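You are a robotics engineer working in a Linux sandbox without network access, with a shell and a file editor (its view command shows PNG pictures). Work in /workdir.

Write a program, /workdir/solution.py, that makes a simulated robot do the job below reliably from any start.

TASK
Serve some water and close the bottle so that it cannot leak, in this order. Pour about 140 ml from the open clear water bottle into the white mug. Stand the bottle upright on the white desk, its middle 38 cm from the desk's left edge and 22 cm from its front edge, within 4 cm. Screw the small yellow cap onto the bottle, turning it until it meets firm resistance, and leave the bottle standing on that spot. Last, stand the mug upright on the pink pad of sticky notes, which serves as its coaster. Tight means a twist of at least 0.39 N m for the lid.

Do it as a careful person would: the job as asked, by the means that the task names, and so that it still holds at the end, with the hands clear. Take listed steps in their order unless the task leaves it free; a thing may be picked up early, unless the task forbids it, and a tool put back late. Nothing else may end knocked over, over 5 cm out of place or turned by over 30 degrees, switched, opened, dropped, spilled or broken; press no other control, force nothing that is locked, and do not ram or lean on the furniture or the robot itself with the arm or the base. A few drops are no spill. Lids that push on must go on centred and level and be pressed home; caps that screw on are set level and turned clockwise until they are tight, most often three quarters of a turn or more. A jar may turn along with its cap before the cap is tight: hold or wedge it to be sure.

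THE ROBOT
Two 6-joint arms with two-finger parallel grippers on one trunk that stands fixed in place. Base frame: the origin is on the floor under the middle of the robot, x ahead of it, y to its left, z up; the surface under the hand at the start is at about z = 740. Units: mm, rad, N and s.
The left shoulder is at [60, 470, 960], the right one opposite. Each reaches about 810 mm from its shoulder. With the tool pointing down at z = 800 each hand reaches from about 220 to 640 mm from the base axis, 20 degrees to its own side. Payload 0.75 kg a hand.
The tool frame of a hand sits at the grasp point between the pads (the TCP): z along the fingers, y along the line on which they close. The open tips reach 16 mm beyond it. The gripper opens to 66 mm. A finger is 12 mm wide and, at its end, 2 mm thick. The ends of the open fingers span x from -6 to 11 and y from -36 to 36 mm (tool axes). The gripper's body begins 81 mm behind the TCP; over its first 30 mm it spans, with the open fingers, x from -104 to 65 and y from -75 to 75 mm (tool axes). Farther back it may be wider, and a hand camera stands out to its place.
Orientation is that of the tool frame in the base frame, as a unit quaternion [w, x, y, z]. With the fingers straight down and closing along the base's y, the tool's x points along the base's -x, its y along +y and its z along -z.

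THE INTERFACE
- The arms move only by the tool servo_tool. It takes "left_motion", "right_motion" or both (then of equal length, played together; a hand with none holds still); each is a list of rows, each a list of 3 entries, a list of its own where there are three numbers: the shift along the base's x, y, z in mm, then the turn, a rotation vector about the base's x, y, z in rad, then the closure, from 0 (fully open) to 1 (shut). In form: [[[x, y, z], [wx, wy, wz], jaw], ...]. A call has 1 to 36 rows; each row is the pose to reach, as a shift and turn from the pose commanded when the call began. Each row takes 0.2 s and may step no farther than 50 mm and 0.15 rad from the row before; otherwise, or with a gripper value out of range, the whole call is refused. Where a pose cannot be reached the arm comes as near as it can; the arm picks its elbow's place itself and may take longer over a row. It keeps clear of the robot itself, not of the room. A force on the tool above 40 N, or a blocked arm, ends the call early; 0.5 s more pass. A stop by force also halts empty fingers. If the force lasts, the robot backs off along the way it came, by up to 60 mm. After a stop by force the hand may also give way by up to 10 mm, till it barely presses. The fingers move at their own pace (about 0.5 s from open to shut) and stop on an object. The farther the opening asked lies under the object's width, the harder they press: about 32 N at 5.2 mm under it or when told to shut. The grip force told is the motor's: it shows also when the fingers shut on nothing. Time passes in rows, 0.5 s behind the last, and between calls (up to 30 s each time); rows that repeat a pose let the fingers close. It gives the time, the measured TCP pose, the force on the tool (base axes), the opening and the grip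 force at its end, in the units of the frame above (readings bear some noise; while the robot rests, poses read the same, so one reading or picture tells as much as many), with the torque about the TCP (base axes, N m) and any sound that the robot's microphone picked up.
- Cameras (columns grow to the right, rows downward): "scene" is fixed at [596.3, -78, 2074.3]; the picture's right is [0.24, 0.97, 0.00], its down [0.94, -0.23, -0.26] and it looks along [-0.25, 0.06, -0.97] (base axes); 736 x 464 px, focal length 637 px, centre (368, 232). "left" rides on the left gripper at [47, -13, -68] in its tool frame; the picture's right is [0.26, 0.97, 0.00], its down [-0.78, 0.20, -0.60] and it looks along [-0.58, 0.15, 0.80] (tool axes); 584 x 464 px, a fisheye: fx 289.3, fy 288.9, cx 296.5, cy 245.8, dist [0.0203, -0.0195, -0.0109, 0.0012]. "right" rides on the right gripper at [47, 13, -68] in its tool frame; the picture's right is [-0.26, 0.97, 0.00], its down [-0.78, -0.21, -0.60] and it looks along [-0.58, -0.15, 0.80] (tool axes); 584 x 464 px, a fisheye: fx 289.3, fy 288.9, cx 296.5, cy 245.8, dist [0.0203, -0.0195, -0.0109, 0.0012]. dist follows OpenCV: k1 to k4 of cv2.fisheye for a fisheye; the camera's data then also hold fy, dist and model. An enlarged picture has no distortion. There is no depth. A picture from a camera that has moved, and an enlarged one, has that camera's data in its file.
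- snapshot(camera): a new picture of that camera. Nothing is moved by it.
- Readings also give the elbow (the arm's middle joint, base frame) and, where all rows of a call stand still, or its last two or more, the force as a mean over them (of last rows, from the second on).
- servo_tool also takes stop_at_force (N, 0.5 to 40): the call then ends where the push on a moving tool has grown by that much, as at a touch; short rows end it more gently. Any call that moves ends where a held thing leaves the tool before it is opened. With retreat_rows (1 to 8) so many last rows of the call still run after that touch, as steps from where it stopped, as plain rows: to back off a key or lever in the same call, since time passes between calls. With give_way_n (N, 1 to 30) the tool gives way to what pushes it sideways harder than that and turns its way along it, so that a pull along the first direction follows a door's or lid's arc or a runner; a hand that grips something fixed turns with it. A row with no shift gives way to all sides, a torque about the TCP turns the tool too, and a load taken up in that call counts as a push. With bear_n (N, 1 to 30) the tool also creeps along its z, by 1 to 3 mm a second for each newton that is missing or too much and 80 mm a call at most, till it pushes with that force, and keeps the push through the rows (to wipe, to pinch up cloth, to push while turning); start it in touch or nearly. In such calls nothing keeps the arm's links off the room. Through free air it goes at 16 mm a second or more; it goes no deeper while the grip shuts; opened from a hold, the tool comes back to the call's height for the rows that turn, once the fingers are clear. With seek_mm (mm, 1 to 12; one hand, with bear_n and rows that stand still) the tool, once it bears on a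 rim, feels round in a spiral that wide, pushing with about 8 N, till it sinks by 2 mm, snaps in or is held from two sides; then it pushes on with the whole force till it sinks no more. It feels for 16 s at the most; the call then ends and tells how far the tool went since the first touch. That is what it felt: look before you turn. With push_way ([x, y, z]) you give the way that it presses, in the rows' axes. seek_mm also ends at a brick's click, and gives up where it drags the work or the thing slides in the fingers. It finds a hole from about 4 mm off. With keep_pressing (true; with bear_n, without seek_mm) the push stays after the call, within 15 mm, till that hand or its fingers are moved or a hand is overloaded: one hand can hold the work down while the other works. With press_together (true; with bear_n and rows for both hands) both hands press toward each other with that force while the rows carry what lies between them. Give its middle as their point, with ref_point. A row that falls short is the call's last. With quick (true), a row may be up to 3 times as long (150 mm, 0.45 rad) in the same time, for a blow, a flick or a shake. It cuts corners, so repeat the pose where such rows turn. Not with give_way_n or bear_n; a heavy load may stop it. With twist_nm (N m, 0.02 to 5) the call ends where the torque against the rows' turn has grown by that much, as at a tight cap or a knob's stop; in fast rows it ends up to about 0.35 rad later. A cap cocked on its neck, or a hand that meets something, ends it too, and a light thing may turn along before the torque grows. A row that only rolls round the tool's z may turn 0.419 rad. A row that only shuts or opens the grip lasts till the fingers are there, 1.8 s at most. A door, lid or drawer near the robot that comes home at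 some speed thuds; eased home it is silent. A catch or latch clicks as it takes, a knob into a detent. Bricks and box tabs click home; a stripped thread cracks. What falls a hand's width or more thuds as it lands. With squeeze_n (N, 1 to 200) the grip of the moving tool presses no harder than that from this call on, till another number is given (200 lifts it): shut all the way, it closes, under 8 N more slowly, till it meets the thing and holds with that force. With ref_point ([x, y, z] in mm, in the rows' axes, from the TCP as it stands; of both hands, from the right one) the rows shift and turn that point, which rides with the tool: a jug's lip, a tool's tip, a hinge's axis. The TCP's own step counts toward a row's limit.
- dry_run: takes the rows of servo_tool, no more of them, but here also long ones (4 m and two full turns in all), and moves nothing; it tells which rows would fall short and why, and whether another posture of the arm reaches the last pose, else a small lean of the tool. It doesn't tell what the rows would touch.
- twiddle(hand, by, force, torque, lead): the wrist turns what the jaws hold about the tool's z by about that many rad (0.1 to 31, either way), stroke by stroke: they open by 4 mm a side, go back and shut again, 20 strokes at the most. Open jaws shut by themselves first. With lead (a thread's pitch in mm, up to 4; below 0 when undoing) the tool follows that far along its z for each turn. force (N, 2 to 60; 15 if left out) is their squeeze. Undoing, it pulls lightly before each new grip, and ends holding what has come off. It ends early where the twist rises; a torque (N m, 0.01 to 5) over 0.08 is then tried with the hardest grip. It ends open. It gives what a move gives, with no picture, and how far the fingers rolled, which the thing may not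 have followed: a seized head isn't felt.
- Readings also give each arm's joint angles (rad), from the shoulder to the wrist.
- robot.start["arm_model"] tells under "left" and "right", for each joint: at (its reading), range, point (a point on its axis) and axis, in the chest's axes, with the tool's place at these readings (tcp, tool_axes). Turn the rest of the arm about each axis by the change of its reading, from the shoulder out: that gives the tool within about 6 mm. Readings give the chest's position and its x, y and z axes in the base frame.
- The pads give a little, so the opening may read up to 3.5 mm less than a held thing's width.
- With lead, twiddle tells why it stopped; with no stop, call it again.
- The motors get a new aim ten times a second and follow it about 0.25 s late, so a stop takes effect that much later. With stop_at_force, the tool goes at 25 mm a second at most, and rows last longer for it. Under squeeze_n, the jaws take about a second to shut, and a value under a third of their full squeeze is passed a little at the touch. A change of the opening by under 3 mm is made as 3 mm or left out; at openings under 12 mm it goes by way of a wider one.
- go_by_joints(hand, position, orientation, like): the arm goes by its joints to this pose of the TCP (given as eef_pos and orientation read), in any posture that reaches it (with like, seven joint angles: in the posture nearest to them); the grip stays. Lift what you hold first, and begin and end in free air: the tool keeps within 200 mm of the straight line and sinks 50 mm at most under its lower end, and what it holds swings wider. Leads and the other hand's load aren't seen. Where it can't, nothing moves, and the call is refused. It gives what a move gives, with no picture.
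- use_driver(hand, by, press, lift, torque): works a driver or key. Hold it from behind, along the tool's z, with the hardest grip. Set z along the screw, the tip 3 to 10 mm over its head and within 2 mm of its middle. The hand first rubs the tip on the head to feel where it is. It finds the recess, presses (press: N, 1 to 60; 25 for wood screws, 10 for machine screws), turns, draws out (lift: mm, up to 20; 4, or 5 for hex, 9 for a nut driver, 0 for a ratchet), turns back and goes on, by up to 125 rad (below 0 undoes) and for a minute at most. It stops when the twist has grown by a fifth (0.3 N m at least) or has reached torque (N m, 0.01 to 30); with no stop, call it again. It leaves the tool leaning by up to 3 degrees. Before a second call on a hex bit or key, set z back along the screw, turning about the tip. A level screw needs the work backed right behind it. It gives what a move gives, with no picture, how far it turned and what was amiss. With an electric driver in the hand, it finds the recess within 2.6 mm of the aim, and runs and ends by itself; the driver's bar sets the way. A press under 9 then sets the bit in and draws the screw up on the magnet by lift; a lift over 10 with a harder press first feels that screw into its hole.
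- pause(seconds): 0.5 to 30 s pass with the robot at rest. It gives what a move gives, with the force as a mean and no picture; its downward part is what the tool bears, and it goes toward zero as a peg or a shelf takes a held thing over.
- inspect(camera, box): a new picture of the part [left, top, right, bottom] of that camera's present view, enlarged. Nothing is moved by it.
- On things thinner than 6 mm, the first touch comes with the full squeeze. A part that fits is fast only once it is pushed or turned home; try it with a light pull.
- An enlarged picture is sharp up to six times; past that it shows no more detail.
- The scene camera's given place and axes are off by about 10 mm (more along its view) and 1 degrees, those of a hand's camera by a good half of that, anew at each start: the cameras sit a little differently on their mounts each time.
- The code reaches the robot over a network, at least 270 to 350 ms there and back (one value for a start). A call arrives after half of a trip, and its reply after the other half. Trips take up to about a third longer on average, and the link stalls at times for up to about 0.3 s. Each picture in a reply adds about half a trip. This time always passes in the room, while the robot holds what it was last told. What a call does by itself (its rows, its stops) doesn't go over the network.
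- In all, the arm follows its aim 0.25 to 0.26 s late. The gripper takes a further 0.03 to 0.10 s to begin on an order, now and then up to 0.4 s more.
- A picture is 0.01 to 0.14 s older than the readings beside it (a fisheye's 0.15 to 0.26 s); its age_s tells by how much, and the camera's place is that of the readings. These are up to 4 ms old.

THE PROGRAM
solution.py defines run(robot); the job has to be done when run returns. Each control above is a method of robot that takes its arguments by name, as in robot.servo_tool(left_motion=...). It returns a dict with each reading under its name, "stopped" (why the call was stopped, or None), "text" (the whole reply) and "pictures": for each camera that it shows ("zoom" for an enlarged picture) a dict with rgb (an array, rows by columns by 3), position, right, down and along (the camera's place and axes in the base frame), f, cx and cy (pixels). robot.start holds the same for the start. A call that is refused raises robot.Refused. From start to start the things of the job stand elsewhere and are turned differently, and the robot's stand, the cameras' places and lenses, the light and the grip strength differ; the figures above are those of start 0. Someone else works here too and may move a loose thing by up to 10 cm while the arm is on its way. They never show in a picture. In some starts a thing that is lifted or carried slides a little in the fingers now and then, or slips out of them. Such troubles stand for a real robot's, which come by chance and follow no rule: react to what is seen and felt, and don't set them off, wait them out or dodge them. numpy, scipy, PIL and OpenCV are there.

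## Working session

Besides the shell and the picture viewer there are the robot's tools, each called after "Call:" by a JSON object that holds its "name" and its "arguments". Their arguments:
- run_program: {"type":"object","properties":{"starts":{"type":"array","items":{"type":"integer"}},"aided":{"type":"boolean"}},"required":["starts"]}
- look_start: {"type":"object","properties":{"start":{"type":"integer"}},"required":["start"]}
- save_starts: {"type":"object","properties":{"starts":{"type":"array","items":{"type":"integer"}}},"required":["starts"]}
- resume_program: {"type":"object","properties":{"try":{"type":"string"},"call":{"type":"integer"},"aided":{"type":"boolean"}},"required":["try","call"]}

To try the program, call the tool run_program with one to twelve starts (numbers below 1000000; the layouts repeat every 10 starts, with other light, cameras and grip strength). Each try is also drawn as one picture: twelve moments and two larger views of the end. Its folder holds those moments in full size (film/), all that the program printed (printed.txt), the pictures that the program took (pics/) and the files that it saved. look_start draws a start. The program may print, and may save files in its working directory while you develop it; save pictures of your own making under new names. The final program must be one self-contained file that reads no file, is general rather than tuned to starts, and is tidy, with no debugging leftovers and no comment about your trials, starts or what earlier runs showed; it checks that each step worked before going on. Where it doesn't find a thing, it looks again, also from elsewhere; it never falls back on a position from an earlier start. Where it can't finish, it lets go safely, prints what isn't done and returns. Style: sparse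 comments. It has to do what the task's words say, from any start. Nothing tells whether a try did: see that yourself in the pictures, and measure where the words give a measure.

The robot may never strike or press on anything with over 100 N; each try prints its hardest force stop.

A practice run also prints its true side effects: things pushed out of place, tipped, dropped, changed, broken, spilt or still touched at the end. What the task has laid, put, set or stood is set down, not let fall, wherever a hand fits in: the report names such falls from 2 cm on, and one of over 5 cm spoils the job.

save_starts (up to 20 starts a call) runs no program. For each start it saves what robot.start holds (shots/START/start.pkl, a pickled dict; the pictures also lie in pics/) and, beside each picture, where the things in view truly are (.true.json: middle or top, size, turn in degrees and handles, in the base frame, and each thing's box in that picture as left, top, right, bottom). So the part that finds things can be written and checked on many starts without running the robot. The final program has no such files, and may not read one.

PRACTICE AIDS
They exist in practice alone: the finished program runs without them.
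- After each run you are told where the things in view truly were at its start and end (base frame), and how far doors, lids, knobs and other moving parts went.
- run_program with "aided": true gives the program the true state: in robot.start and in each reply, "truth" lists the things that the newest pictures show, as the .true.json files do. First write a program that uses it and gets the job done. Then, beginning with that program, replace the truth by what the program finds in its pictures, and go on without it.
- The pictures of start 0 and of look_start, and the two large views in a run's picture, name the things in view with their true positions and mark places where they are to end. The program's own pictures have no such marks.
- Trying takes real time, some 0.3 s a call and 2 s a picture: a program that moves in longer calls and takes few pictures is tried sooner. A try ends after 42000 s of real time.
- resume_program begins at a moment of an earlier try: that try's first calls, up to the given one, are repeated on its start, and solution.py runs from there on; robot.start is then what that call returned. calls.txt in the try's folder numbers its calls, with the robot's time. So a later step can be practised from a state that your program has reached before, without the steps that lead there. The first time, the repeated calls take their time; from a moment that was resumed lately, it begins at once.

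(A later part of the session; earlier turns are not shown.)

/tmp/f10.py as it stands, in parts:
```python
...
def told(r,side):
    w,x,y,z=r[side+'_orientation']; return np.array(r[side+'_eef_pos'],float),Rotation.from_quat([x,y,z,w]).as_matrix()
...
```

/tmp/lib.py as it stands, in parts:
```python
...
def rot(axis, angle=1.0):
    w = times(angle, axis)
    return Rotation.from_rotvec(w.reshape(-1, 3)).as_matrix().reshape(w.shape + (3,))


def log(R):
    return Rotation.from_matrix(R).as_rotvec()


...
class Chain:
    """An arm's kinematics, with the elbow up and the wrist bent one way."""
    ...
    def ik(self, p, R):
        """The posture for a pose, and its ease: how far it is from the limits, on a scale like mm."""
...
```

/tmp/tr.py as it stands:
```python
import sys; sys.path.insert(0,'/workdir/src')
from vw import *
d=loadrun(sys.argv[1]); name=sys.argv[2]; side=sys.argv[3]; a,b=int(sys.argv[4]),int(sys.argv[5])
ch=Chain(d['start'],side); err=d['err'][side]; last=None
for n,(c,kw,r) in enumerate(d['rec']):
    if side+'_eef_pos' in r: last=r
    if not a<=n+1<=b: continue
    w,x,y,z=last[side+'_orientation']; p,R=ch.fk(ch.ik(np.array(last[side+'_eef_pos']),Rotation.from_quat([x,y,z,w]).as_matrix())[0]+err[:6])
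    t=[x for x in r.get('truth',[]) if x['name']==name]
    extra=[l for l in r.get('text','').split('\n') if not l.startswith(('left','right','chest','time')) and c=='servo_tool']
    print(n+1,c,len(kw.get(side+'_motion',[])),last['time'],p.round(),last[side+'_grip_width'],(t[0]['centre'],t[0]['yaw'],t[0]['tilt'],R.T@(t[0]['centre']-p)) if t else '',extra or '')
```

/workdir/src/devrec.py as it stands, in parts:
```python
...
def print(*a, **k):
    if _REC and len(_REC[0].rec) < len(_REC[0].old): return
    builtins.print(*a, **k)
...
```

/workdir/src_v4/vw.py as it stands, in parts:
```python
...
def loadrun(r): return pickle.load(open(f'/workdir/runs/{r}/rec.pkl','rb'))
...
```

Call:
{"name": "run_program", "arguments": {"starts": [21,26], "aided": true}}

```text
start 21: the program ran to its end; ended at 626 s after 395 calls; force stops 0; side effects: none; picture: runs/022_start21/film.png
truly, at the start (base frame, mm): water bottle middle [468.0, -136.0, 846.0], turned -86.0 degrees; mug middle [375.0, 53.0, 787.0], turned -170.0 degrees; sticky notes middle [305.0, 196.0, 745.0], turned 42.0 degrees; wax heater lid middle [346.0, -294.0, 847.0], turned -90.0 degrees; lid middle [300.0, -140.0, 746.0], turned -90.0 degrees; wax heater middle [346.0, -294.0, 783.0], turned -90.0 degrees; wax heater cord middle [431.0, -308.0, 747.0]; wax heater plug middle [506.0, -297.0, 760.0], turned -72.0 degrees; mouse middle [608.0, -226.0, 761.0], turned -82.0 degrees; round mouse mat middle [575.0, -273.0, 741.0], turned -90.0 degrees; screw middle [528.0, 55.0, 742.0], turned -83.0 degrees; screw middle [542.0, 51.0, 742.0], turned -100.0 degrees; mouse cord middle [630.0, -186.0, 752.0]; screw middle [563.0, 48.0, 742.0], turned -95.0 degrees; screw middle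 [553.0, 60.0, 742.0], turned -88.0 degrees; silver striped mouse middle [615.0, -303.0, 761.0], turned -76.0 degrees
truly, at the end (base frame, mm): water bottle middle [428.0, -83.0, 846.0], turned -56.0 degrees; mug middle [375.0, 53.0, 787.0], turned -170.0 degrees; white desk top top [580.0, -550.0, 740.0], turned -90.0 degrees; sticky notes middle [305.0, 196.0, 745.0], turned 42.0 degrees; lid middle [428.0, -83.0, 950.0], turned 145.0 degrees; screw middle [528.0, 55.0, 742.0], turned -83.0 degrees; screw middle [542.0, 51.0, 742.0], turned -100.0 degrees; screw middle [553.0, 60.0, 742.0], turned -88.0 degrees; screw middle [563.0, 48.0, 742.0], turned -95.0 degrees; screw middle [575.0, 57.0, 742.0], turned -80.0 degrees; screw middle [587.0, 45.0, 742.0], turned -70.0 degrees; wax heater lid middle [346.0, -294.0, 847.0], turned -90.0 degrees; lacquer tin lid middle [825.0, -19.0, 888.0], turned -96.0 degrees; fixing kit box middle [727.0, 167.0, 762.0], turned -93.0 degrees; wax heater middle [346.0, -294.0, 783.0], turned -90.0 degrees; lacquer tin middle [825.0, -19.0, 854.0], turned -96.0 degrees
truly, parts that move: heater dial turns from 0 (shut) to 240 (open) degrees: 0 at the start, 0 to 0 on the way, 0 at the end; carton flap turns from 0 (shut) to 170 (open) degrees: 26.9 at the start, 26.9 to 26.9 on the way, 26.9 at the end
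g [390.35  56.92 838.73] [0. 0. 0.] 0.69 False
[248] took mug 0.0 [  0.86  -5.27 190.06] -50.0 -1.0
[252] look left mug [390.17  56.63 838.73] [-0.18 -0.29  0.  ] 0.69 False
[254] look left mug [390.17  56.63 838.73] [0. 0. 0.] 0.69 False
[263] took mug 0.0 [  0.73  -3.69 189.88] -50.0 -1.0
[267] look left mug [390.37  56.84 838.73] [0.2  0.21 0.  ] 0.71 False
[269] look left mug [390.41  56.68 838.73] [ 0.04 -0.16  0.  ] 0.71 False
[278] took mug 0.0 [  0.49  -3.84 191.08] -50.0 -1.0
Trouble while standing the mug on the pad: the mug couldn't be gripped
[280] == standing the mug on the pad 480.2
[286] look left mug [390.3   57.07 838.73] [-0.11  0.39  0.  ] 0.71 False
[288] look left mug [390.3   57.07 838.73] [0. 0. 0.] 0.71 False
[297] took mug 0.0 [ -3.45   2.56 236.7 ] -50.0 -1.0
[301] look left mug [390.46  56.49 838.73] [ 0.16 -0.58  0.  ] 0.72 False
[303] look left mug [390.46  56.49 838.73] [0. 0. 0.] 0.72 False
[309] took mug 0.0 [ -1.08   0.86 236.88] -50.0 -1.0
[313] look left mug [390.46  56.49 838.73] [0. 0. 0.] 0.72 False
[315] look left mug [390.46  56.49 838.73] [0. 0. 0.] 0.72 False
[324] took mug 0.0 [ -2.3    2.18 240.47] -50.0 -1.0
[328] look left mug [390.57  56.68 838.73] [0.12 0.19 0.  ] 0.72 False
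[330] look left mug [390.57  56.68 838.73] [0. 0. 0.] 0.71 False
[336] took mug 0.0 [ -1.07   0.43 230.95] -50.0 -1.0
[340] look left mug [390.61  56.53 838.73] [ 0.04 -0.16  0.  ] 0.71 False
[342] look left mug [390.61  56.53 838.73] [0. 0. 0.] 0.71 False
[348] took mug 0.0 [ -0.29   0.45 225.88] -50.0 -1.0
[352] look left mug [392.62  54.49 838.73] [ 2.01 -2.04  0.  ] 0.63 False
[354] look left mug [392.44  54.2  838.73] [-0.18 -0.29  0.  ] 0.63 False
[363] took mug 0.0 [ -0.62   1.83 281.53] -50.0 -1.0
Trouble while standing the mug on the pad: the mug couldn't be gripped
[365] == standing the mug on the pad 582.5
[372] look left mug [390.68  57.1  838.73] [-1.76  2.9   0.  ] 0.73 False
[374] look left mug [392.35  54.15 838.73] [ 1.67 -2.95  0.  ] 0.65 False
[383] took mug 0.0 [ 28.53 -34.51 283.65] -40.0 -1.0
Trouble while standing the mug on the pad: the left hand finds no clear way to [416.  83. 969.]
[385] == standing the mug on the pad 608.1
Trouble while standing the mug on the pad: the left hand finds no clear way to [416.  83. 969.]
[388] == standing the mug on the pad 613.3
Trouble while standing the mug on the pad: the left hand finds no clear way to [416.  83. 969.]
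Not done: standing the mug on the pad, clearing the hands

start 26: the program ran to its end; ended at 423 s after 222 calls; force stops 0; side effects: none; picture: runs/022_start26/film.png
truly, at the start (base frame, mm): water bottle middle [503.0, -165.0, 846.0], turned -2.0 degrees; mug middle [284.0, -34.0, 787.0], turned 166.0 degrees; white desk top top [580.0, -600.0, 740.0], turned -90.0 degrees; sticky notes middle [337.0, 152.0, 745.0], turned -45.0 degrees; wax heater lid middle [346.0, -344.0, 847.0], turned -90.0 degrees; wax heater middle [346.0, -344.0, 783.0], turned -90.0 degrees; heater dial middle [312.0, -432.0, 786.0], turned to 0.0 degrees (shut 0.0, open 240.0); wax heater cord middle [431.0, -358.0, 747.0]; wax heater plug middle [507.0, -347.0, 760.0], turned -72.0 degrees; lid middle [300.0, -190.0, 746.0], turned -90.0 degrees; round mouse mat middle [575.0, -323.0, 741.0], turned -90.0 degrees; mouse middle [608.0, -276.0, 761.0], turned -82.0 degrees; silver striped mouse middle [615.0, -353.0, 761.0], turned -76.0 degrees; screw middle [528.0, 5.0, 742.0], turned -83.0 degrees; mouse cord middle [630.0, -236.0, 752.0]; screw middle [542.0, 1.0, 742.0], turned -100.0 degrees
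truly, at the end (base frame, mm): water bottle middle [420.0, -130.0, 846.0], turned 18.0 degrees; mug middle [325.0, 145.0, 797.0], turned -148.0 degrees; sticky notes middle [337.0, 152.0, 745.0], turned -45.0 degrees; wax heater lid middle [346.0, -344.0, 847.0], turned -90.0 degrees; heater dial middle [312.0, -432.0, 786.0], turned to 0.0 degrees (shut 0.0, open 240.0); lid middle [420.0, -130.0, 950.0], turned 152.0 degrees; wax heater middle [346.0, -344.0, 783.0], turned -90.0 degrees; wax heater cord middle [431.0, -358.0, 747.0]; wax heater plug middle [507.0, -347.0, 760.0], turned -72.0 degrees
truly, parts that move: heater dial turns from 0 (shut) to 240 (open) degrees: 0 at the start, 0 to 0 on the way, 0 at the end; carton flap turns from 0 (shut) to 170 (open) degrees: 26.9 at the start, 26.9 to 26.9 on the way, 26.9 at the end
wered 5 [ 0.79 -1.18  5.58] [-0.04 -0.46 -0.43] [-6.2, -7.2, 9.4]
[127] lowered -4 [2.24 0.51 1.14] [ 0.42 -0.95 -0.01] [-5.9, -5.9, 11.4]
[131] look right bottle [ 441.03 -126.85  937.75] [15.87  3.5  -0.16] 0.67 True
[131] == closing the bottle 223.3
[133] look right cap [ 305.51 -187.42  744.7 ] [0.28 2.2  0.  ] 0.91 False
[135] look right cap [ 305.49 -187.19  744.7 ] [-0.01  0.23  0.  ] 0.86 False
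[140] took cap 30.8 [-0.44  0.16 -1.42] 68.82581798534056 -1.0
[144] look left bottle [ 428.26 -133.21  939.31] [ 2.74 -1.67  1.4 ] 0.66 True
[146] look left bottle [ 428.71 -150.39  935.35] [  0.43 -18.82  -2.56] 0.7 True
[150] took bottle 56.3 [-0.26 -1.04 -0.96] -93.7154187420238 -0.25881904510252074
[154] align [-0.6  -0.32  1.36] 0.87 [-1.44 -1.16  0.  ] 0.43
[160] seated [0. 0. 0.] [ 0.83  1.   -0.1 ]
[162] turn 60 0.08 None [0.   0.8  0.71] [0.05, -0.07, 0.06] 55.7
[163] turn 120 0.06 None [0.13 0.53 0.71] [0.13, -0.17, 0.12] 55.7
[164] turn 180 0.09 None [0.35 0.36 0.6 ] [-0.02, -0.05, 0.08] 55.7
[165] turn 240 0.03 None [0.55 0.17 0.36] [0.0, -0.01, 0.12] 55.7
[166] turn 253 -0.27 stopped in row 5 (right hand): the torque grew by the amount asked; the commanded pose is now the measured one [0.47 0.22 0.15] [-0.25, 0.01, -0.02] 55.7
[167] turn 257 0.51 None [ 0.82 -0.13  0.49] [0.1, -0.04, -0.04] 55.7
[168] turn 261 0.56 None [0.75 0.02 1.07] [0.1, -0.06, -0.17] 55.4
[168] == letting go of the bottle 312.4
[182] find bottle [ 426.22 -130.12  939.21] 0.5863537982586894
[183] == standing the mug on the pad 350.3
[185] look left mug [307.64 -37.94 833.66] [-0.5   0.52  0.  ] 0.8 False
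[187] look left mug [307.51 -38.48 833.66] [-0.13 -0.54  0.  ] 0.67 False
[195] took mug 5.6 [-0.32  0.92  5.54] -80.0 -0.9659258262890683
[198] pad [344.   152.   748.01] [344.   152.   748.01]
[200] lowered 38 [-0.34  0.24 44.92] [ 0.1  -0.14 -0.66] [-0.3, -3.0, 3.1]
[201] lowered 29 [ 1.18  1.52 36.61] [ 0.06 -0.46 -0.33] [2.3, -0.6, 3.8]
[202] lowered 20 [-0.    2.12 27.25] [ 0.05 -0.44 -0.47] [2.4, -2.5, 3.2]
[203] lowered 11 [ 0.22  1.74 18.9 ] [ 0.03 -0.43 -0.5 ] [0.9, -2.4, 2.6]
[204] lowered 2 [0.42 1.22 9.33] [ 0.1  -0.42 -0.4 ] [1.3, -2.5, 3.4]
[205] lowered -7 [1.35 0.47 3.93] [-0.17 -0.58 -0.55] [0.3, -1.5, 7.4]
[206] lowered -16 [ 4.32 -1.24  1.81] [-0.72 -1.39 -0.74] [1.7, 0.3, 17.3]
[210] look left mug [347.92 152.63 843.01] [ 1.47 -0.71  0.  ] 0.62 False
[211] == clearing the hands 395.5
[221] find bottle [ 426.36 -129.98  939.73] 0.5966591576735178
Done.
```

```bash
cd /workdir; cut -c1-190 runs/022_start21/printed.txt | head -150
```

```text
[0] == finding the things 0.0
[42] calibration 0.6857194051245297 5581
[42] bottle [ 463.8  -133.8   943.74] 0.54
[42] mug [388.58  57.31 838.73] 0.65
[42] cap [ 298.12 -138.97  750.17] 0.72
[42] handle 0.58061403 195
[42] pad [302.   194.   753.25] goal [417.31 -79.78 743.25]
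[42] == pouring 93.1
[44] look right bottle [ 479.98 -140.23  937.62] [16.19 -6.44 -6.12] 0.71 True
[46] look right bottle [ 466.79 -134.36  942.5 ] [ 2.67 -1.29 -1.24] 0.81 True
[52] took bottle 56.6 [ 1.27 -0.98 -1.47] -20.21923166182183 -0.3420201433256686
[56] look left mug [389.84  55.95 838.73] [ 1.26 -1.36  0.  ] 0.92 False
[57] gauge [389.84  55.95 838.73] 0.92 88.0 0.002 147.2
[61]   ring [-1.84 -2.44  6.44] 0.49 0.34 [  -0.     -0.   -119.87]
[61] gauge [389.84  55.95 838.73] 0.82 30.0 0.001 154.0
[61] tilt 49.4 0.0 [ 0.76 -1.2  -0.04]
[63]   ring [-1.   -3.16 -0.64] 0.53 0.21 [   1.1     0.   -123.13]
[63] gauge [389.84  55.95 838.73] 0.83 22.5 0.002 155.8
[63] tilt 53.8 0.0 [ 1.05 -0.45  1.02]
[65]   ring [-0.6  -3.   -4.36] 0.69 0.09 [   1.7     0.   -122.93]
[65] gauge [390.08  55.79 838.73] 0.81 21.0 0.002 157.6
[65] tilt 57.9 0.0 [ 0.38 -0.64  0.63]
[67]   ring [-0.   -3.24 -2.6 ] 0.71 0.02 [   2.06    0.   -122.32]
[67] gauge [390.08  56.03 838.73] 0.83 86.0 0.003 159.5
[67] tilt 61.7 0.0 [ 0.66 -1.05  2.04]
[69]   ring [ -1.24  -2.   -10.8 ] 0.62 0.1 [   2.06    0.   -122.25]
[69] gauge [390.    55.95 838.73] 0.84 16.5 0.003 161.3
[69] tilt 65.3 0.0 [ 1.12 -0.66  1.39]
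[71]   ring [ 0.56 -2.56  0.8 ] 0.57 0.2 [   2.81    0.   -120.57]
[71] gauge [389.84  55.95 838.73] 0.84 88.0 0.004 163.1
[71] tilt 68.6 0.0 [0.08 0.79 2.08]
[73]   ring [  0.16   2.72 -29.4 ] 0.59 0.28 [   2.47    0.   -120.81]
[73] gauge [390.08  55.95 838.73] 0.87 85.5 0.003 164.8
[73] tilt 71.8 0.0 [-0.05  0.22  1.71]
[75]   ring [ -0.     3.96 -21.64] 0.63 0.36 [   2.38    0.   -115.83]
[75] gauge [389.68  56.27 838.73] 0.87 15.0 0.002 166.6
[75] tilt 74.3 0.0 [-1.26  0.74 -0.47]
[77]   ring [ 0.16 -3.08 12.76] 0.58 0.39 [   2.38    0.   -109.44]
[77] gauge [389.68  56.27 838.73] 0.87 85.0 0.003 168.3
[77] tilt 76.3 0.0 [-0.67  0.81 -1.15]
[79]   ring [-0.4 -3.4  5. ] 0.56 0.44 [   2.28    0.   -116.5 ]
[79] gauge [389.84  56.11 838.73] 0.89 84.0 0.003 170.2
[79] tilt 77.9 0.0 [ 0.29 -1.55 -2.  ]
[81]   ring [-0.24 -3.56  3.64] 0.57 0.47 [   2.52    0.   -119.77]
[81] gauge [389.68  56.27 838.73] 0.89 12.5 0.002 171.9
[81] tilt 79.4 0.0 [-0.19 -2.33 -2.46]
[83]   ring [ 0.16 -4.12  0.64] 0.56 0.49 [   2.66    0.   -122.32]
[83] gauge [390.    55.95 838.73] 0.91 21.0 0.002 173.7
[83] tilt 80.7 0.0 [-1.16 -2.24 -0.57]
[85]   ring [ -1.24   4.52 -18.8 ] 0.57 0.52 [   2.57    0.   -122.76]
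[85] gauge [390.    55.95 838.73] 0.91 13.5 0.003 175.6
[85] tilt 81.9 0.0 [-0.87 -2.36 -1.29]
[87]   ring [ 1.   -2.56  4.72] 0.54 0.53 [   3.31    0.   -114.36]
[87] gauge [389.84  56.11 838.73] 0.9 89.0 0.003 177.4
[87] tilt 82.9 0.0 [-0.69 -1.9  -0.02]
[89]   ring [ 0.16 -2.    0.24] 0.54 0.55 [   2.71    0.   -117.67]
[89] gauge [389.84  56.11 838.73] 0.9 87.0 0.003 179.2
[89] tilt 83.9 0.0 [ 0.54 -2.09  1.11]
[91]   ring [ 0.16 -1.52  0.44] 0.53 0.57 [   2.62    0.   -117.84]
[91] gauge [389.84  56.11 838.73] 0.9 85.5 0.002 181.0
[91] tilt 84.9 0.0 [ 0.56 -2.7   1.34]
[93]   ring [ -1.     4.68 -11.8 ] 0.59 0.58 [   2.52    0.   -118.14]
[93] gauge [389.84  56.11 838.73] 0.91 86.5 0.003 182.8
[93] tilt 85.9 0.0 [ 0.63 -2.61  0.73]
[95]   ring [ 0.32  5.08 -2.8 ] 0.59 0.61 [   3.12    0.   -109.88]
[95] gauge [389.84  55.79 838.73] 0.85 87.0 0.004 184.6
[95] tilt 86.9 0.0 [-0.44 -1.75  0.09]
[97]   ring [ 0.76 -1.44 10.28] 0.53 0.62 [   2.93    0.   -107.92]
[97] gauge [389.84  55.95 838.73] 0.86 83.5 0.002 186.4
[97] tilt 87.9 0.0 [-0.32 -0.93  0.42]
[99]   ring [ 0.56 -1.08  0.8 ] 0.52 0.65 [   2.47    0.   -115.12]
[99] gauge [389.68  56.35 838.73] 0.89 20.0 0.003 188.3
[99] tilt 88.9 0.0 [-0.51 -1.39 -0.65]
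[101]   ring [-0.16 -2.12  2.56] 0.52 0.66 [   2.14    0.   -115.68]
[101] gauge [389.84  56.11 838.73] 0.91 82.5 0.013 190.1
[101] tilt 89.9 0.0 [-0.72 -1.4   0.29]
[103]   ring [-0.16 -1.96  0.4 ] 0.51 0.66 [   2.23    0.   -117.47]
[103] gauge [390.    55.95 838.73] 0.87 81.0 0.025 191.9
[103] tilt 90.9 27.3 [ 0.13 -1.65  1.94]
[105]   ring [-0.16 -2.24  0.64] 0.5 0.68 [   2.33    0.   -117.75]
[105] gauge [390.    55.79 838.73] 0.91 78.5 0.051 193.7
[105] tilt 91.9 37.05 [-0.19 -2.01  0.63]
[107]   ring [-0.16 -1.68 -0.48] 0.51 0.7 [   2.42    0.   -118.2 ]
[107] gauge [390.    55.79 838.73] 0.9 72.0 0.047 195.5
[107] tilt 92.9 62.4 [ 0.04 -1.04  0.57]
[109]   ring [ 0.24 -2.44  0.44] 0.5 0.71 [   2.52    0.   -117.86]
[109] gauge [389.84  56.11 838.73] 0.88 67.0 0.057 197.2
[109] tilt 93.9 81.89999999999999 [-1.72  1.09  2.57]
[111]   ring [-0.   -1.44 -0.96] 0.51 0.73 [   2.38    0.   -118.17]
[111] gauge [389.84  55.95 838.73] 0.88 62.5 0.06 199.0
[111] tilt 94.8 99.45 [-1.62  1.76  1.75]
[113]   ring [-0.  -0.6 -1.4] 0.51 0.72 [   2.38    0.   -117.5 ]
[113] gauge [390.    55.95 838.73] 0.89 59.0 0.065 200.8
[113] tilt 95.4 113.1 [-1.15  0.88  3.49]
[115]   ring [-0.44  0.6  -1.2 ] 0.5 0.72 [   2.38    0.   -116.52]
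[115] gauge [389.84  55.95 838.73] 0.9 58.0 0.039 202.6
[115] tilt 95.7 117.0 [-0.19  0.15  3.71]
[117]   ring [ 0.4  -1.48  1.52] 0.51 0.72 [   2.64    0.   -115.68]
[117] gauge [389.84  55.95 838.73] 0.89 52.0 0.059 204.4
[117] tilt 96.1 140.4 [-1.16  1.75  5.23]
[120]   ring [ 0.   -3.    2.36] 0.53 0.5 [   2.4     0.   -116.74]
[120] gauge [389.84  56.11 838.73] 0.89 53.0 0.074 209.4
The mug holds about 136 ml.
[121] == standing the bottle 214.4
[124] lowered 42 [ 0.32 -0.22 43.12] [ 0.11 -0.19  0.22] [-6.7, -11.4, 5.6]
[125] lowered 33 [ 1.49 -0.76 34.18] [-0.   -0.23 -0.4 ] [-6.6, -11.0, 6.1]
[126] lowered 24 [ 1.32 -0.71 25.19] [ 0.03 -0.36 -0.38] [-5.2, -10.0, 7.2]
[127] lowered 15 [ 1.17 -1.36 16.2 ] [ 0.04 -0.39 -0.36] [-6.4, -10.8, 7.6]
[128] lowered 6 [ 2.   -1.06  6.79] [ 0.   -0.33 -0.48] [-4.1, -11.2, 7.6]
[129] lowered -3 [ 1.81 -1.63 -0.99] [ 0.15 -0.6  -0.39] [-5.5, -9.8, 9.2]
[130] lowered -12 [ 3.34 -0.24 -1.71] [ 0.11 -1.77 -0.09] [-6.6, -11.9, 14.4]
[134] look right bottle [434.56 -75.08 940.99] [17.68  4.84 -2.16] 0.73 True
[134] == closing the bottle 239.0
[136] look right cap [ 298.41 -137.7   750.17] [0.29 1.27 0.  ] 0.9 False
[138] look right cap [ 298.22 -139.43  750.17] [-0.19 -1.73  0.  ] 0.91 False
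[141] took cap 30.7 [-1.62 -1.86 -1.6 ] 74.27095280147084 -1.0
[145] look left bottle [436.72 -81.58 939.59] [20.16 -3.79 -3.56] 0.74 True
[147] look left bottle [437.09 -81.28 941.59] [20.68 -2.34 -1.56] 0.66 True
[153] took bottle 56.2 [ 0.81 -1.02  0.28] -11.939567728598465 -0.25881904510252074
[157] align [ 2.84  0.56 -0.24] 0.81 [ 6.24 -1.44  0.  ] 0.43
[163] seated [0. 0. 0.] [ 0.92 -0.35  0.22]
[165] turn 48 -0.08 stopped in row 15 (right hand): the torque grew by the amount asked; the commanded pose is now the measured one [-2.12 -1.05  1.15] [-0.04, -0.15, 0.17] 56.2
[166] turn 52 0.08 None [-1.22 -1.17  3.46] [-0.12, 0.24, -0.19] 56.2
[167] turn 112 0.08 None [-0.54 -1.12  4.75] [-0.13, 0.18, -0.26] 56.2
[168] turn 172 0.06 None [-2.96 -0.06 11.77] [-0.13, 0.24, -0.17] 56.2
[169] turn 232 0.11 None [-1.84  1.98  9.87] [-0.21, -0.05, 0.15] 56.2
[170] turn 254 -0.37 stopped in row 7 (right hand): the torque grew by the amount asked; the commanded pose is now the measured one [-1.5   1.95  9.96] [0.06, -0.06, 0.28] 55.9
[171] turn 255 -0.01 stopped in row 2 (right hand): the torque grew by the amount asked; the commanded pose is now the measured one [-3.57  1.77  9.72] [0.06, -0.05, -0.18] 55.9
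[172] turn 259 0.45 None [-2.19  1.41 10.41] [0.03, -0.14, -0.26] 55.9
[173] turn 263 0.51 None [-1.7   1.56 10.67] [0.05, -0.13, -0.2] 55.9
[174] turn 267 0.61 None [-0.93  2.3  11.01] [-0.02, 0.07, -0.41] 55.9
[174] == letting go of the bottle 335.7
[188] find bottle [424.25 -80.38 942.25] 0.8944995021092074
[189] == standing the mug on the pad 371.8
[192] look left mug [390.6   56.52 838.73] [0.76 0.57 0.  ] 0.7 False
[194] look left mug [390.35  56.92 838.73] [-0.24  0.4   0.  ] 0.7 False
[203] took mug 0.0 [  1.36  -4.09 187.87] -50.0 -1.0
[207] look left mug [390.39  56.76 838.73] [ 0.04 -0.16  0.  ] 0.7 False
[209] look left mug [390.39  56.76 838.73] [0. 0. 0.] 0.7 False
[218] took mug 0.0 [  1.22  -4.71 189.96] -50.0 -1.0
[222] look left mug [390.2   56.88 838.73] [-0.19  0.12  0.  ] 0.7 False
[224] look left mug [390.2   56.88 838.73] [0. 0. 0.] 0.7 False
[233] took mug 0.0 [  1.21  -5.04 189.96] -50.0 -1.0
[237] look left mug [390.35  56.92 838.73] [0.16 0.04 0.  ] 0.69 False
[239] look left mug [390.35  56.92 838.73] [0. 0. 0.] 0.69 False
[248] took mug 0.0 [  0.86  -5.27 190.06] -50.0 -1.0
[252] look left mug [390.17  56.63 838.73] [-0.18 -0.29  0.  ] 0.69 False
[254] look left mug [390.17  56.63 838.73] [0. 0. 0.] 0.69 False
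[263] took mug 0.0 [  0.73  -3.69 189.88] -50.0 -1.0
[267] look left mug [390.37  56.84 838.73] [0.2  0.21 0.  ] 0.71 False
```

View /workdir/runs/022_start21/film.png

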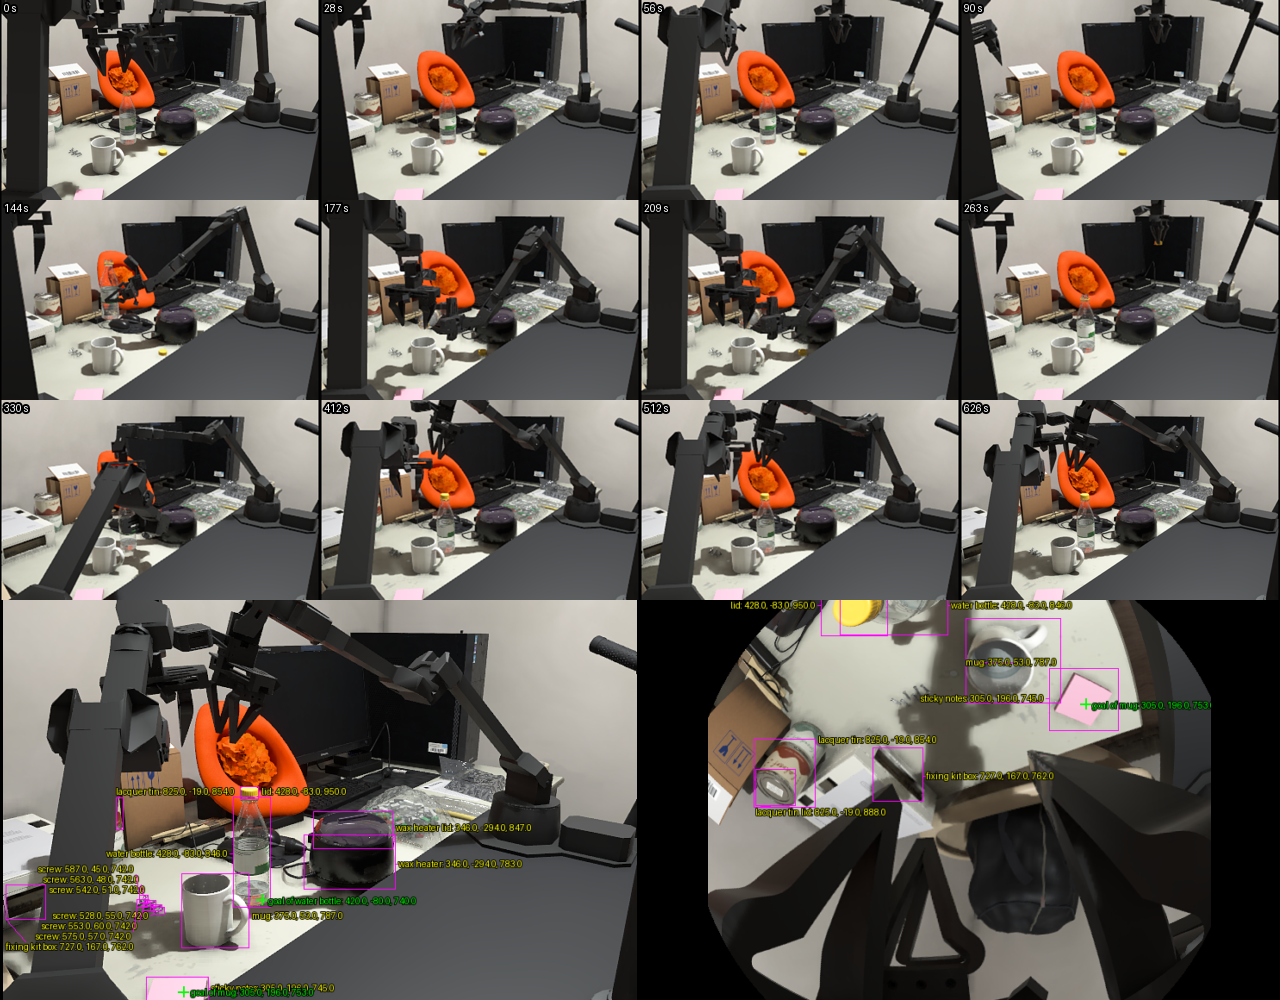

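```bash
cd /workdir && cat > /tmp/a1.py <<'E'
import sys; sys.path.insert(0,'/workdir/src'); sys.path.insert(0,'/tmp')
from vw import *
from f10 import told
d=loadrun(sys.argv[1]); a,b=int(sys.argv[2]),int(sys.argv[3])
aim={s:told(d['start'],s) for s in ('left','right')}; ch={s:Chain(d['start'],s) for s in aim}
for n,(c,kw,r) in enumerate(d['rec']):
    if c=='go_by_joints':
        w,x,y,z=kw['orientation']; aim[kw['hand']]=np.array(kw['position']),Rotation.from_quat([x,y,z,w]).as_matrix()
    if c!='servo_tool': continue
    s='left' if 'left_motion' in kw else 'right'; rows=kw[s+'_motion']; A=aim[s][0]+rows[-1][0],rot(np.array(rows[-1][1]))@aim[s][1]
    aim[s]=told(r,s) if r['stopped'] else A
    if a<=n+1<=b:
        T=told(r,s); extra=[l for l in r.get('text','').split('\n') if not l.startswith(('left_','right_','chest','time'))]
        print(n+1,s,len(rows),r['time'],'aim',A[0].round(),'got',T[0].round(),'rot',np.degrees(log(T[1]@A[1].T)).round(),'q',np.degrees(r[s+'_joint angles']).round()[[0,1,3,4,5,6]],'ik',np.degrees(ch[s].ik(*A)[0]).round(),extra or '')
E
python3 /tmp/a1.py 022_start21 154 204 | cut -c1-330
```

```text
154 right 36 290.7 aim [ 417. -170. 1061.] got [ 415. -172. 1054.] rot [-1.  1. -1.] q [  40.   18.   67.   -1.   90. -133.] ik [  40.   18.   66.   -1.   90. -133.] ["right joints allow a turn about the tool's z of: [5.236, -0.698]"]
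155 right 10 293.6 aim [ 399.  -92. 1028.] got [ 398.  -94. 1021.] rot [-1.  1. -0.] q [  48.   26.   60.   -1.   88. -166.] ik [  49.   26.   60.   -1.   88. -167.] ["right joints allow a turn about the tool's z of: [5.934, 0.0]"]
156 right 6 295.7 aim [402. -93. 988.] got [400. -94. 982.] rot [-1.  1.  0.] q [  48.   30.   61.   -1.   88. -166.] ik [  48.   31.   60.   -1.   88. -166.] ["right joints allow a turn about the tool's z of: [5.934, -0.175]"]
158 right 7 298.6 aim [431. -79. 987.] got [428. -80. 978.] rot [-1.  1. -0.] q [  47.   39.   47.   -1.   93. -168.] ik [  47.   39.   45.   -1.   94. -168.] ["right joints allow a turn about the tool's z of: [5.934, 0.0]"]
159 right 2 299.9 aim [433. -75. 987.] got [431. -77. 980.] rot [-1.  1.  0.] q [  47.   39.   46.   -1.   93. -168.] ik [  47.   39.   45.   -1.   93. -168.] ["right joints allow a turn about the tool's z of: [5.934, 0.0]"]
160 right 2 301.1 aim [429. -79. 987.] got [428. -80. 980.] rot [-1.  1.  0.] q [  47.   39.   46.   -1.   95. -168.] ik [  47.   39.   45.   -0.   94. -168.] ["right joints allow a turn about the tool's z of: [5.934, 0.0]"]
161 right 2 302.4 aim [431. -79. 987.] got [428. -79. 980.] rot [-1.  1.  0.] q [  47.   39.   46.   -1.   94. -168.] ik [  47.   39.   45.   -1.   94. -168.] ["right joints allow a turn about the tool's z of: [5.934, 0.0]"]
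162 right 2 303.7 aim [431. -78. 987.] got [429. -78. 980.] rot [-1.  1. -0.] q [  47.   39.   46.   -1.   94. -168.] ik [  47.   39.   45.   -1.   94. -168.] ["right joints allow a turn about the tool's z of: [5.934, 0.0]"]
163 right 9 306.4 aim [430. -79. 986.] got [429. -80. 964.] rot [-2.  2. -0.] q [  47.   39.   50.   -1.   90. -168.] ik [  47.   36.   50.   -1.   90. -168.] ["right joints allow a turn about the tool's z of: [5.934, 0.0]"]
164 right 6 308.5 aim [430. -79. 986.] got [430. -80. 964.] rot [-2.  2. -0.] q [  47.   39.   50.   -1.   90. -168.] ik [  47.   36.   50.   -1.   90. -168.] ["right joints allow a turn about the tool's z of: [5.934, 0.0]"]
165 right 16 313.8 aim [431. -85. 982.] got [428. -83. 964.] rot [-2.  1. 13.] q [  47.   38.   51.   -1.   90. -120.] ik [  46.   36.   51.   -1.   90. -108.] ["right joints allow a turn about the tool's z of: [5.061, -0.873]", 'stopped in row 15 (right hand): the torque grew by the amount asked; the commanded pose is now the m
166 right 1 314.9 aim [433. -82. 971.] got [429. -83. 966.] rot [-1.  1.  1.] q [  47.   38.   51.   -1.   90. -116.] ik [  46.   38.   50.   -1.   90. -116.] ["right joints allow a turn about the tool's z of: [5.061, -1.047]"]
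167 right 15 320.0 aim [430. -86. 987.] got [428. -85. 967.] rot [-3.  2.  1.] q [ 47.  38.  51.  -2.  91. -56.] ik [ 46.  35.  52.  -1.  89. -56.] ["right joints allow a turn about the tool's z of: [4.014, -2.094]"]
168 right 15 323.9 aim [424. -83. 986.] got [423. -84. 973.] rot [-4.  2.  1.] q [48. 38. 49. -2. 93.  4.] ik [47. 34. 53. -1. 89.  4.] ["right joints allow a turn about the tool's z of: [2.967, -3.142]"]
169 right 15 327.9 aim [425. -79. 969.] got [423. -79. 971.] rot [-2.  2.  1.] q [47. 40. 47. -1. 95. 64.] ik [47. 37. 52. -1. 89. 65.] ["right joints allow a turn about the tool's z of: [1.92, -4.189]"]
170 right 15 330.3 aim [427. -77. 969.] got [424. -78. 971.] rot [-2.  2. 38.] q [47. 40. 46. -0. 95. 86.] ik [ 47.  38.  50.  -1.  90. 125.] ["right joints allow a turn about the tool's z of: [1.571, -4.538]", 'stopped in row 7 (right hand): the torque grew by the amount asked; the commanded pose is now the measured one']
171 right 2 332.1 aim [424. -79. 986.] got [421. -78. 971.] rot [-2.  1.  3.] q [48. 37. 52. -1. 89. 88.] ik [47. 35. 52. -1. 89. 91.] ["right joints allow a turn about the tool's z of: [1.396, -4.538]", 'stopped in row 2 (right hand): the torque grew by the amount asked; the commanded pose is now the measured one']
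172 right 2 333.4 aim [428. -78. 969.] got [423. -78. 971.] rot [-0.  0.  2.] q [47. 37. 52. -1. 89. 90.] ik [47. 38. 51. -1. 89. 92.] ["right joints allow a turn about the tool's z of: [1.396, -4.538]"]
173 right 1 334.6 aim [429. -78. 969.] got [423. -78. 971.] rot [-0.  0.  2.] q [47. 37. 52. -1. 89. 94.] ik [47. 38. 51. -1. 89. 96.] ["right joints allow a turn about the tool's z of: [1.396, -4.712]"]
174 right 1 335.7 aim [429. -78. 968.] got [424. -77. 971.] rot [0. 0. 2.] q [47. 37. 52. -1. 89. 98.] ik [ 47.  38.  51.  -1.  89. 100.] ["right joints allow a turn about the tool's z of: [1.222, -4.712]"]
175 right 2 337.0 aim [425. -77. 987.] got [424. -77. 971.] rot [-2.  1.  0.] q [47. 37. 52. -1. 89. 97.] ik [47. 35. 52. -1. 89. 98.] ["right joints allow a turn about the tool's z of: [1.222, -4.712]"]
176 right 3 338.7 aim [425. -77. 987.] got [425. -76. 972.] rot [-2.  1. -0.] q [47. 37. 52. -1. 89. 98.] ik [47. 35. 52. -1. 89. 98.] ["right joints allow a turn about the tool's z of: [1.222, -4.712]"]
177 right 3 340.1 aim [ 426.  -75. 1000.] got [426. -75. 998.] rot [ 0. -0. -0.] q [47. 37. 47. -1. 93. 98.] ik [47. 37. 46. -1. 94. 98.] ["right joints allow a turn about the tool's z of: [1.222, -4.712]"]
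178 right 19 345.1 aim [ 328. -435. 1131.] got [ 332. -431. 1138.] rot [ 1.  2. -0.] q [  8. -14.  91.   1. 104.  -4.] ik [  8. -17.  94.  -1. 101.  -4.] ["right joints allow a turn about the tool's z of: [2.967, -2.967]"]
179 left 2 346.4 aim [414. -93. 873.] got [412. -89. 853.] rot [ 2.  1. -0.] q [ 72.  58.  65. -94.  55. 120.] ik [ 72.  56.  64. -94.  55. 120.] ["left joints allow a turn about the tool's z of: [5.061, -0.873]"]
180 left 3 348.1 aim [414. -93. 873.] got [412. -90. 856.] rot [2. 1. 0.] q [ 72.  58.  65. -94.  55. 120.] ik [ 72.  56.  64. -94.  55. 120.] ["left joints allow a turn about the tool's z of: [5.061, -0.873]"]
181 left 11 351.1 aim [ 413.  -89. 1037.] got [ 415.  -92. 1016.] rot [ 2.  1. -0.] q [ 72.  43.  61. -83.  56.  99.] ik [ 72.  41.  61. -83.  56. 100.] ["left joints allow a turn about the tool's z of: [4.712, -1.222]"]
182 left 20 356.0 aim [ 292.  339. 1134.] got [ 298.  335. 1144.] rot [ 0. -0.  1.] q [ 30. -16.  90.  -1. 103.   0.] ik [ 30. -18.  94.  -1. 101.  -1.] ["left joints allow a turn about the tool's z of: [2.967, -2.967]"]
183 right 16 360.1 aim [ 446. -168. 1122.] got [ 445. -169. 1126.] rot [-0.  2.  1.] q [ 26.   9.  75.  33.  73. -49.] ik [ 26.   7.  78.  33.  69. -51.] ["right joints allow a turn about the tool's z of: [3.84, -2.094]"]
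185 right 13 364.2 aim [ 330. -162. 1086.] got [ 333. -161. 1084.] rot [0. 1. 0.] q [ 34.  -7. 102.  37.  63.  31.] ik [ 34.  -8. 103.  36.  62.  32.] ["right joints allow a turn about the tool's z of: [2.443, -3.491]"]
187 right 19 369.4 aim [ 393.   -8. 1085.] got [ 394.   -7. 1091.] rot [-0.  2. -0.] q [ 57.  39.  27.  -8.  96. -17.] ik [ 58.  34.  37. -10.  89. -16.] ["right joints allow a turn about the tool's z of: [3.316, -2.618]"]
189 right 19 371.8 aim [ 328. -434. 1131.] got [ 392.  -12. 1113.] rot [  1. -19.  60.] q [ 57.  43.  14.  -7. 104. -18.] ik [  8. -17.  94.  -1. 101.  -3.] ['right hand out of reach, approached as far as the arm can: row 1 (row 1: the arm is stretched; short by 5.0 mm and 0.0 rad)', "right joints allow a turn about the tool's z
190 right 31 372.9 aim [ 330. -433. 1131.] got [ 392.  -12. 1113.] rot [  1. -19.  60.] q [ 56.  44.  13.  -7. 104. -18.] ik [  8. -17.  94.  -1. 100.  -3.] ['right hand out of reach, approached as far as the arm can: row 1 (row 1: the arm is stretched; short by 42.0 mm and 0.105 rad)', "right joints allow a turn about the tool'
191 left 18 377.6 aim [422.  70. 972.] got [424.  71. 983.] rot [0. 0. 1.] q [48. 38. 47. -1. 93. -2.] ik [48. 38. 50. -1. 89. -3.] ["left joints allow a turn about the tool's z of: [2.967, -2.967]"]
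193 left 6 379.3 aim [420.  72. 892.] got [424.  70. 996.] rot [-1. -0.  1.] q [48. 38. 44. -1. 94. -2.] ik [48. 39. 63. -1. 76. -3.] ['left hand out of reach, approached as far as the arm can: row 1 (row 1: the arm would meet the other arm; short by 4.0 mm and 0.0 rad)', "left joints allow a turn about the tool's z of: [2.967, 
195 left 12 381.1 aim [420.  73. 865.] got [424.  70. 997.] rot [-1. -0.  1.] q [48. 38. 44. -1. 94. -2.] ik [48. 41. 65. -1. 72. -3.] ['left hand out of reach, approached as far as the arm can: row 1 (row 1: the arm would meet the other arm; short by 42.0 mm and 0.017 rad)', "left joints allow a turn about the tool's z of: [2.9
196 left 5 382.1 aim [364. 137. 881.] got [424.  70. 997.] rot [-20. -17.   0.] q [48. 38. 44. -1. 94. -2.] ik [48. 41. 65. -1. 97. -2.] ['left hand out of reach, approached as far as the arm can: row 1 (row 1: the arm would meet the other arm; short by 22.0 mm and 0.105 rad)', "left joints allow a turn about the tool's z of: [2
197 left 2 383.3 aim [361. 141. 884.] got [424.  70. 997.] rot [-21. -18.   0.] q [48. 38. 44. -1. 94. -2.] ik [48. 41. 65. -1. 99. -2.] ['left hand out of reach, approached as far as the arm can: row 1 (row 1: the arm would meet the other arm; short by 5.0 mm and 0.017 rad)', "left joints allow a turn about the tool's z of: [0.
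198 left 2 384.4 aim [358. 146. 886.] got [424.  70. 997.] rot [-23. -19.   0.] q [48. 38. 44. -1. 94. -2.] ik [ 48.  41.  65.  -2. 100.  -2.] ['left hand out of reach, approached as far as the arm can: row 1 (row 1: the arm would meet the other arm; short by 6.0 mm and 0.035 rad)', "left joints allow a turn about the tool's z o
199 left 20 385.5 aim [419.  73. 812.] got [424.  70. 997.] rot [-1. -1.  1.] q [48. 38. 44. -1. 94. -2.] ik [48. 45. 68. -1. 65. -3.] ['left hand out of reach, approached as far as the arm can: row 1 (row 1: the arm would meet the other arm; short by 42.0 mm and 0.14 rad)', "left joints allow a turn about the tool's z of: [0.0,
200 left 6 386.6 aim [348. 155. 840.] got [424.  70. 997.] rot [-26. -22.   0.] q [48. 38. 44. -1. 94. -2.] ik [48. 45. 68. -1. 98. -2.] ['left hand out of reach, approached as far as the arm can: row 1 (row 1: the arm would meet the other arm; short by 22.0 mm and 0.122 rad)', "left joints allow a turn about the tool's z of: [0
201 left 2 387.6 aim [345. 160. 844.] got [424.  70. 997.] rot [-27. -23.   0.] q [48. 38. 44. -1. 94. -2.] ik [48. 45. 68. -2. 99. -2.] ['left hand out of reach, approached as far as the arm can: row 1 (row 1: the arm would meet the other arm; short by 7.0 mm and 0.035 rad)', "left joints allow a turn about the tool's z of: [0.
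202 left 2 388.8 aim [342. 165. 848.] got [424.  70. 997.] rot [-29. -24.   0.] q [48. 38. 44. -1. 94. -2.] ik [ 48.  45.  68.  -2. 101.  -2.] ['left hand out of reach, approached as far as the arm can: row 1 (row 1: the arm would meet the other arm; short by 8.0 mm and 0.035 rad)', "left joints allow a turn about the tool's z o
203 left 6 391.1 aim [342. 165. 848.] got [423.  70. 997.] rot [-29. -24.   0.] q [48. 38. 44. -1. 95. -2.] ik [ 48.  45.  68.  -2. 101.  -2.] ["left joints allow a turn about the tool's z of: [0.0, -2.967]"]
204 left 3 392.8 aim [342. 165. 848.] got [ 423.   70. 1001.] rot [-29. -24.   0.] q [48. 38. 43. -1. 95. -2.] ik [ 48.  45.  68.  -2. 101.  -2.] ["left joints allow a turn about the tool's z of: [0.0, -2.967]"]
```

```bash
cd /workdir && sed -n 160,200p runs/022_start21/calls.txt | cut -c1-200; python3 /tmp/tr.py 022_start21 'lid' right 160 178 | cut -c1-140
```

```text
160 301.1 s servo_tool
161 302.4 s servo_tool
162 303.7 s servo_tool
163 306.4 s servo_tool
164 308.5 s servo_tool
165 313.8 s servo_tool
166 314.9 s servo_tool
167 320.0 s servo_tool
168 323.9 s servo_tool
169 327.9 s servo_tool
170 330.3 s servo_tool
171 332.1 s servo_tool
172 333.4 s servo_tool
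173 334.6 s servo_tool
174 335.7 s servo_tool
175 337.0 s servo_tool
176 338.7 s servo_tool
177 340.1 s servo_tool
178 345.1 s servo_tool
179 346.4 s servo_tool
180 348.1 s servo_tool
181 351.1 s servo_tool
182 356.0 s servo_tool
183 360.1 s servo_tool
184 360.5 s snapshot
185 364.2 s servo_tool
186 364.6 s snapshot
187 369.4 s servo_tool
188 369.8 s snapshot
189 371.8 s servo_tool
190 372.9 s servo_tool
191 377.6 s servo_tool
192 378.0 s inspect
193 379.3 s servo_tool
194 379.7 s inspect
195 381.1 s servo_tool
196 382.1 s servo_tool
197 383.3 s servo_tool
198 384.4 s servo_tool
199 385.5 s servo_tool
200 386.6 s servo_tool
160 servo_tool 2 301.1 [424. -80. 985.] 30.7 ([424.0, -84.0, 969.0], 48.0, 2, array([-1.82,  3.8 , 15.85])) 
161 servo_tool 2 302.4 [424. -80. 985.] 30.7 ([425.0, -84.0, 969.0], 48.0, 2, array([-1.79,  4.07, 15.94])) 
162 servo_tool 2 303.7 [425. -78. 985.] 30.7 ([426.0, -83.0, 969.0], 48.0, 2, array([-2.07,  4.52, 15.68])) 
163 servo_tool 9 306.4 [426. -79. 969.] 30.7 ([426.0, -84.0, 953.0], 48.0, 1, array([-2.21,  4.09, 15.87])) 
164 servo_tool 6 308.5 [426. -79. 969.] 30.3 ([426.0, -84.0, 953.0], 48.0, 1, array([-2.29,  4.04, 15.87])) 
165 servo_tool 16 313.8 [424. -83. 969.] 30.3 ([424.0, -85.0, 953.0], 0.0, 0, array([ 0.35,  2.34, 15.64])) ['stopped in row 15 (right hand)
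166 servo_tool 1 314.9 [425. -83. 971.] 30.3 ([425.0, -84.0, 955.0], -3.0, 0, array([ 0.08,  1.03, 15.91])) 
167 servo_tool 15 320.0 [424. -85. 972.] 30.3 ([427.0, -85.0, 956.0], -64.0, 0, array([ 0.04, -2.84, 15.71])) 
168 servo_tool 15 323.9 [419. -84. 978.] 30.3 ([425.0, -85.0, 962.0], -123.0, 1, array([-4.14, -4.65, 16.26])) 
169 servo_tool 15 327.9 [419. -79. 976.] 30.3 ([425.0, -83.0, 960.0], 177.0, 2, array([-7.41, -1.37, 15.72])) 
170 servo_tool 15 330.3 [420. -78. 976.] 30.3 ([425.0, -83.0, 960.0], 154.0, 2, array([-7.65,  0.26, 15.61])) ['stopped in row 7 (right hand
171 servo_tool 2 332.1 [418. -78. 975.] 30.3 ([424.0, -83.0, 960.0], 153.0, 2, array([-7.98,  0.54, 15.54])) ['stopped in row 2 (right hand)
172 servo_tool 2 333.4 [419. -78. 976.] 30.3 ([425.0, -84.0, 960.0], 151.0, 1, array([-8.35, -0.09, 15.76])) 
173 servo_tool 1 334.6 [420. -78. 976.] 30.3 ([425.0, -83.0, 960.0], 147.0, 1, array([-7.44,  0.42, 15.65])) 
174 servo_tool 1 335.7 [421. -77. 976.] 30.0 ([426.0, -83.0, 960.0], 144.0, 1, array([-8.16,  0.35, 15.61])) 
175 servo_tool 2 337.0 [420. -77. 976.] 30.0 ([426.0, -83.0, 960.0], 144.0, 1, array([-8.34,  0.3 , 15.63])) 
176 servo_tool 3 338.7 [421. -76. 976.] 48.1 ([426.0, -82.0, 959.0], 145.0, 1, array([-7.68,  0.27, 17.43])) 
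177 servo_tool 3 340.1 [ 422.  -75. 1002.] 48.1 ([426.0, -82.0, 959.0], 145.0, 1, array([-8.17, -2.78, 43.2 ])) 
178 servo_tool 19 345.1 [ 328. -429. 1143.] 48.1 ([426.0, -82.0, 959.0], 145.0, 1, array([-157.54,  320.48,  189.85])) 
```

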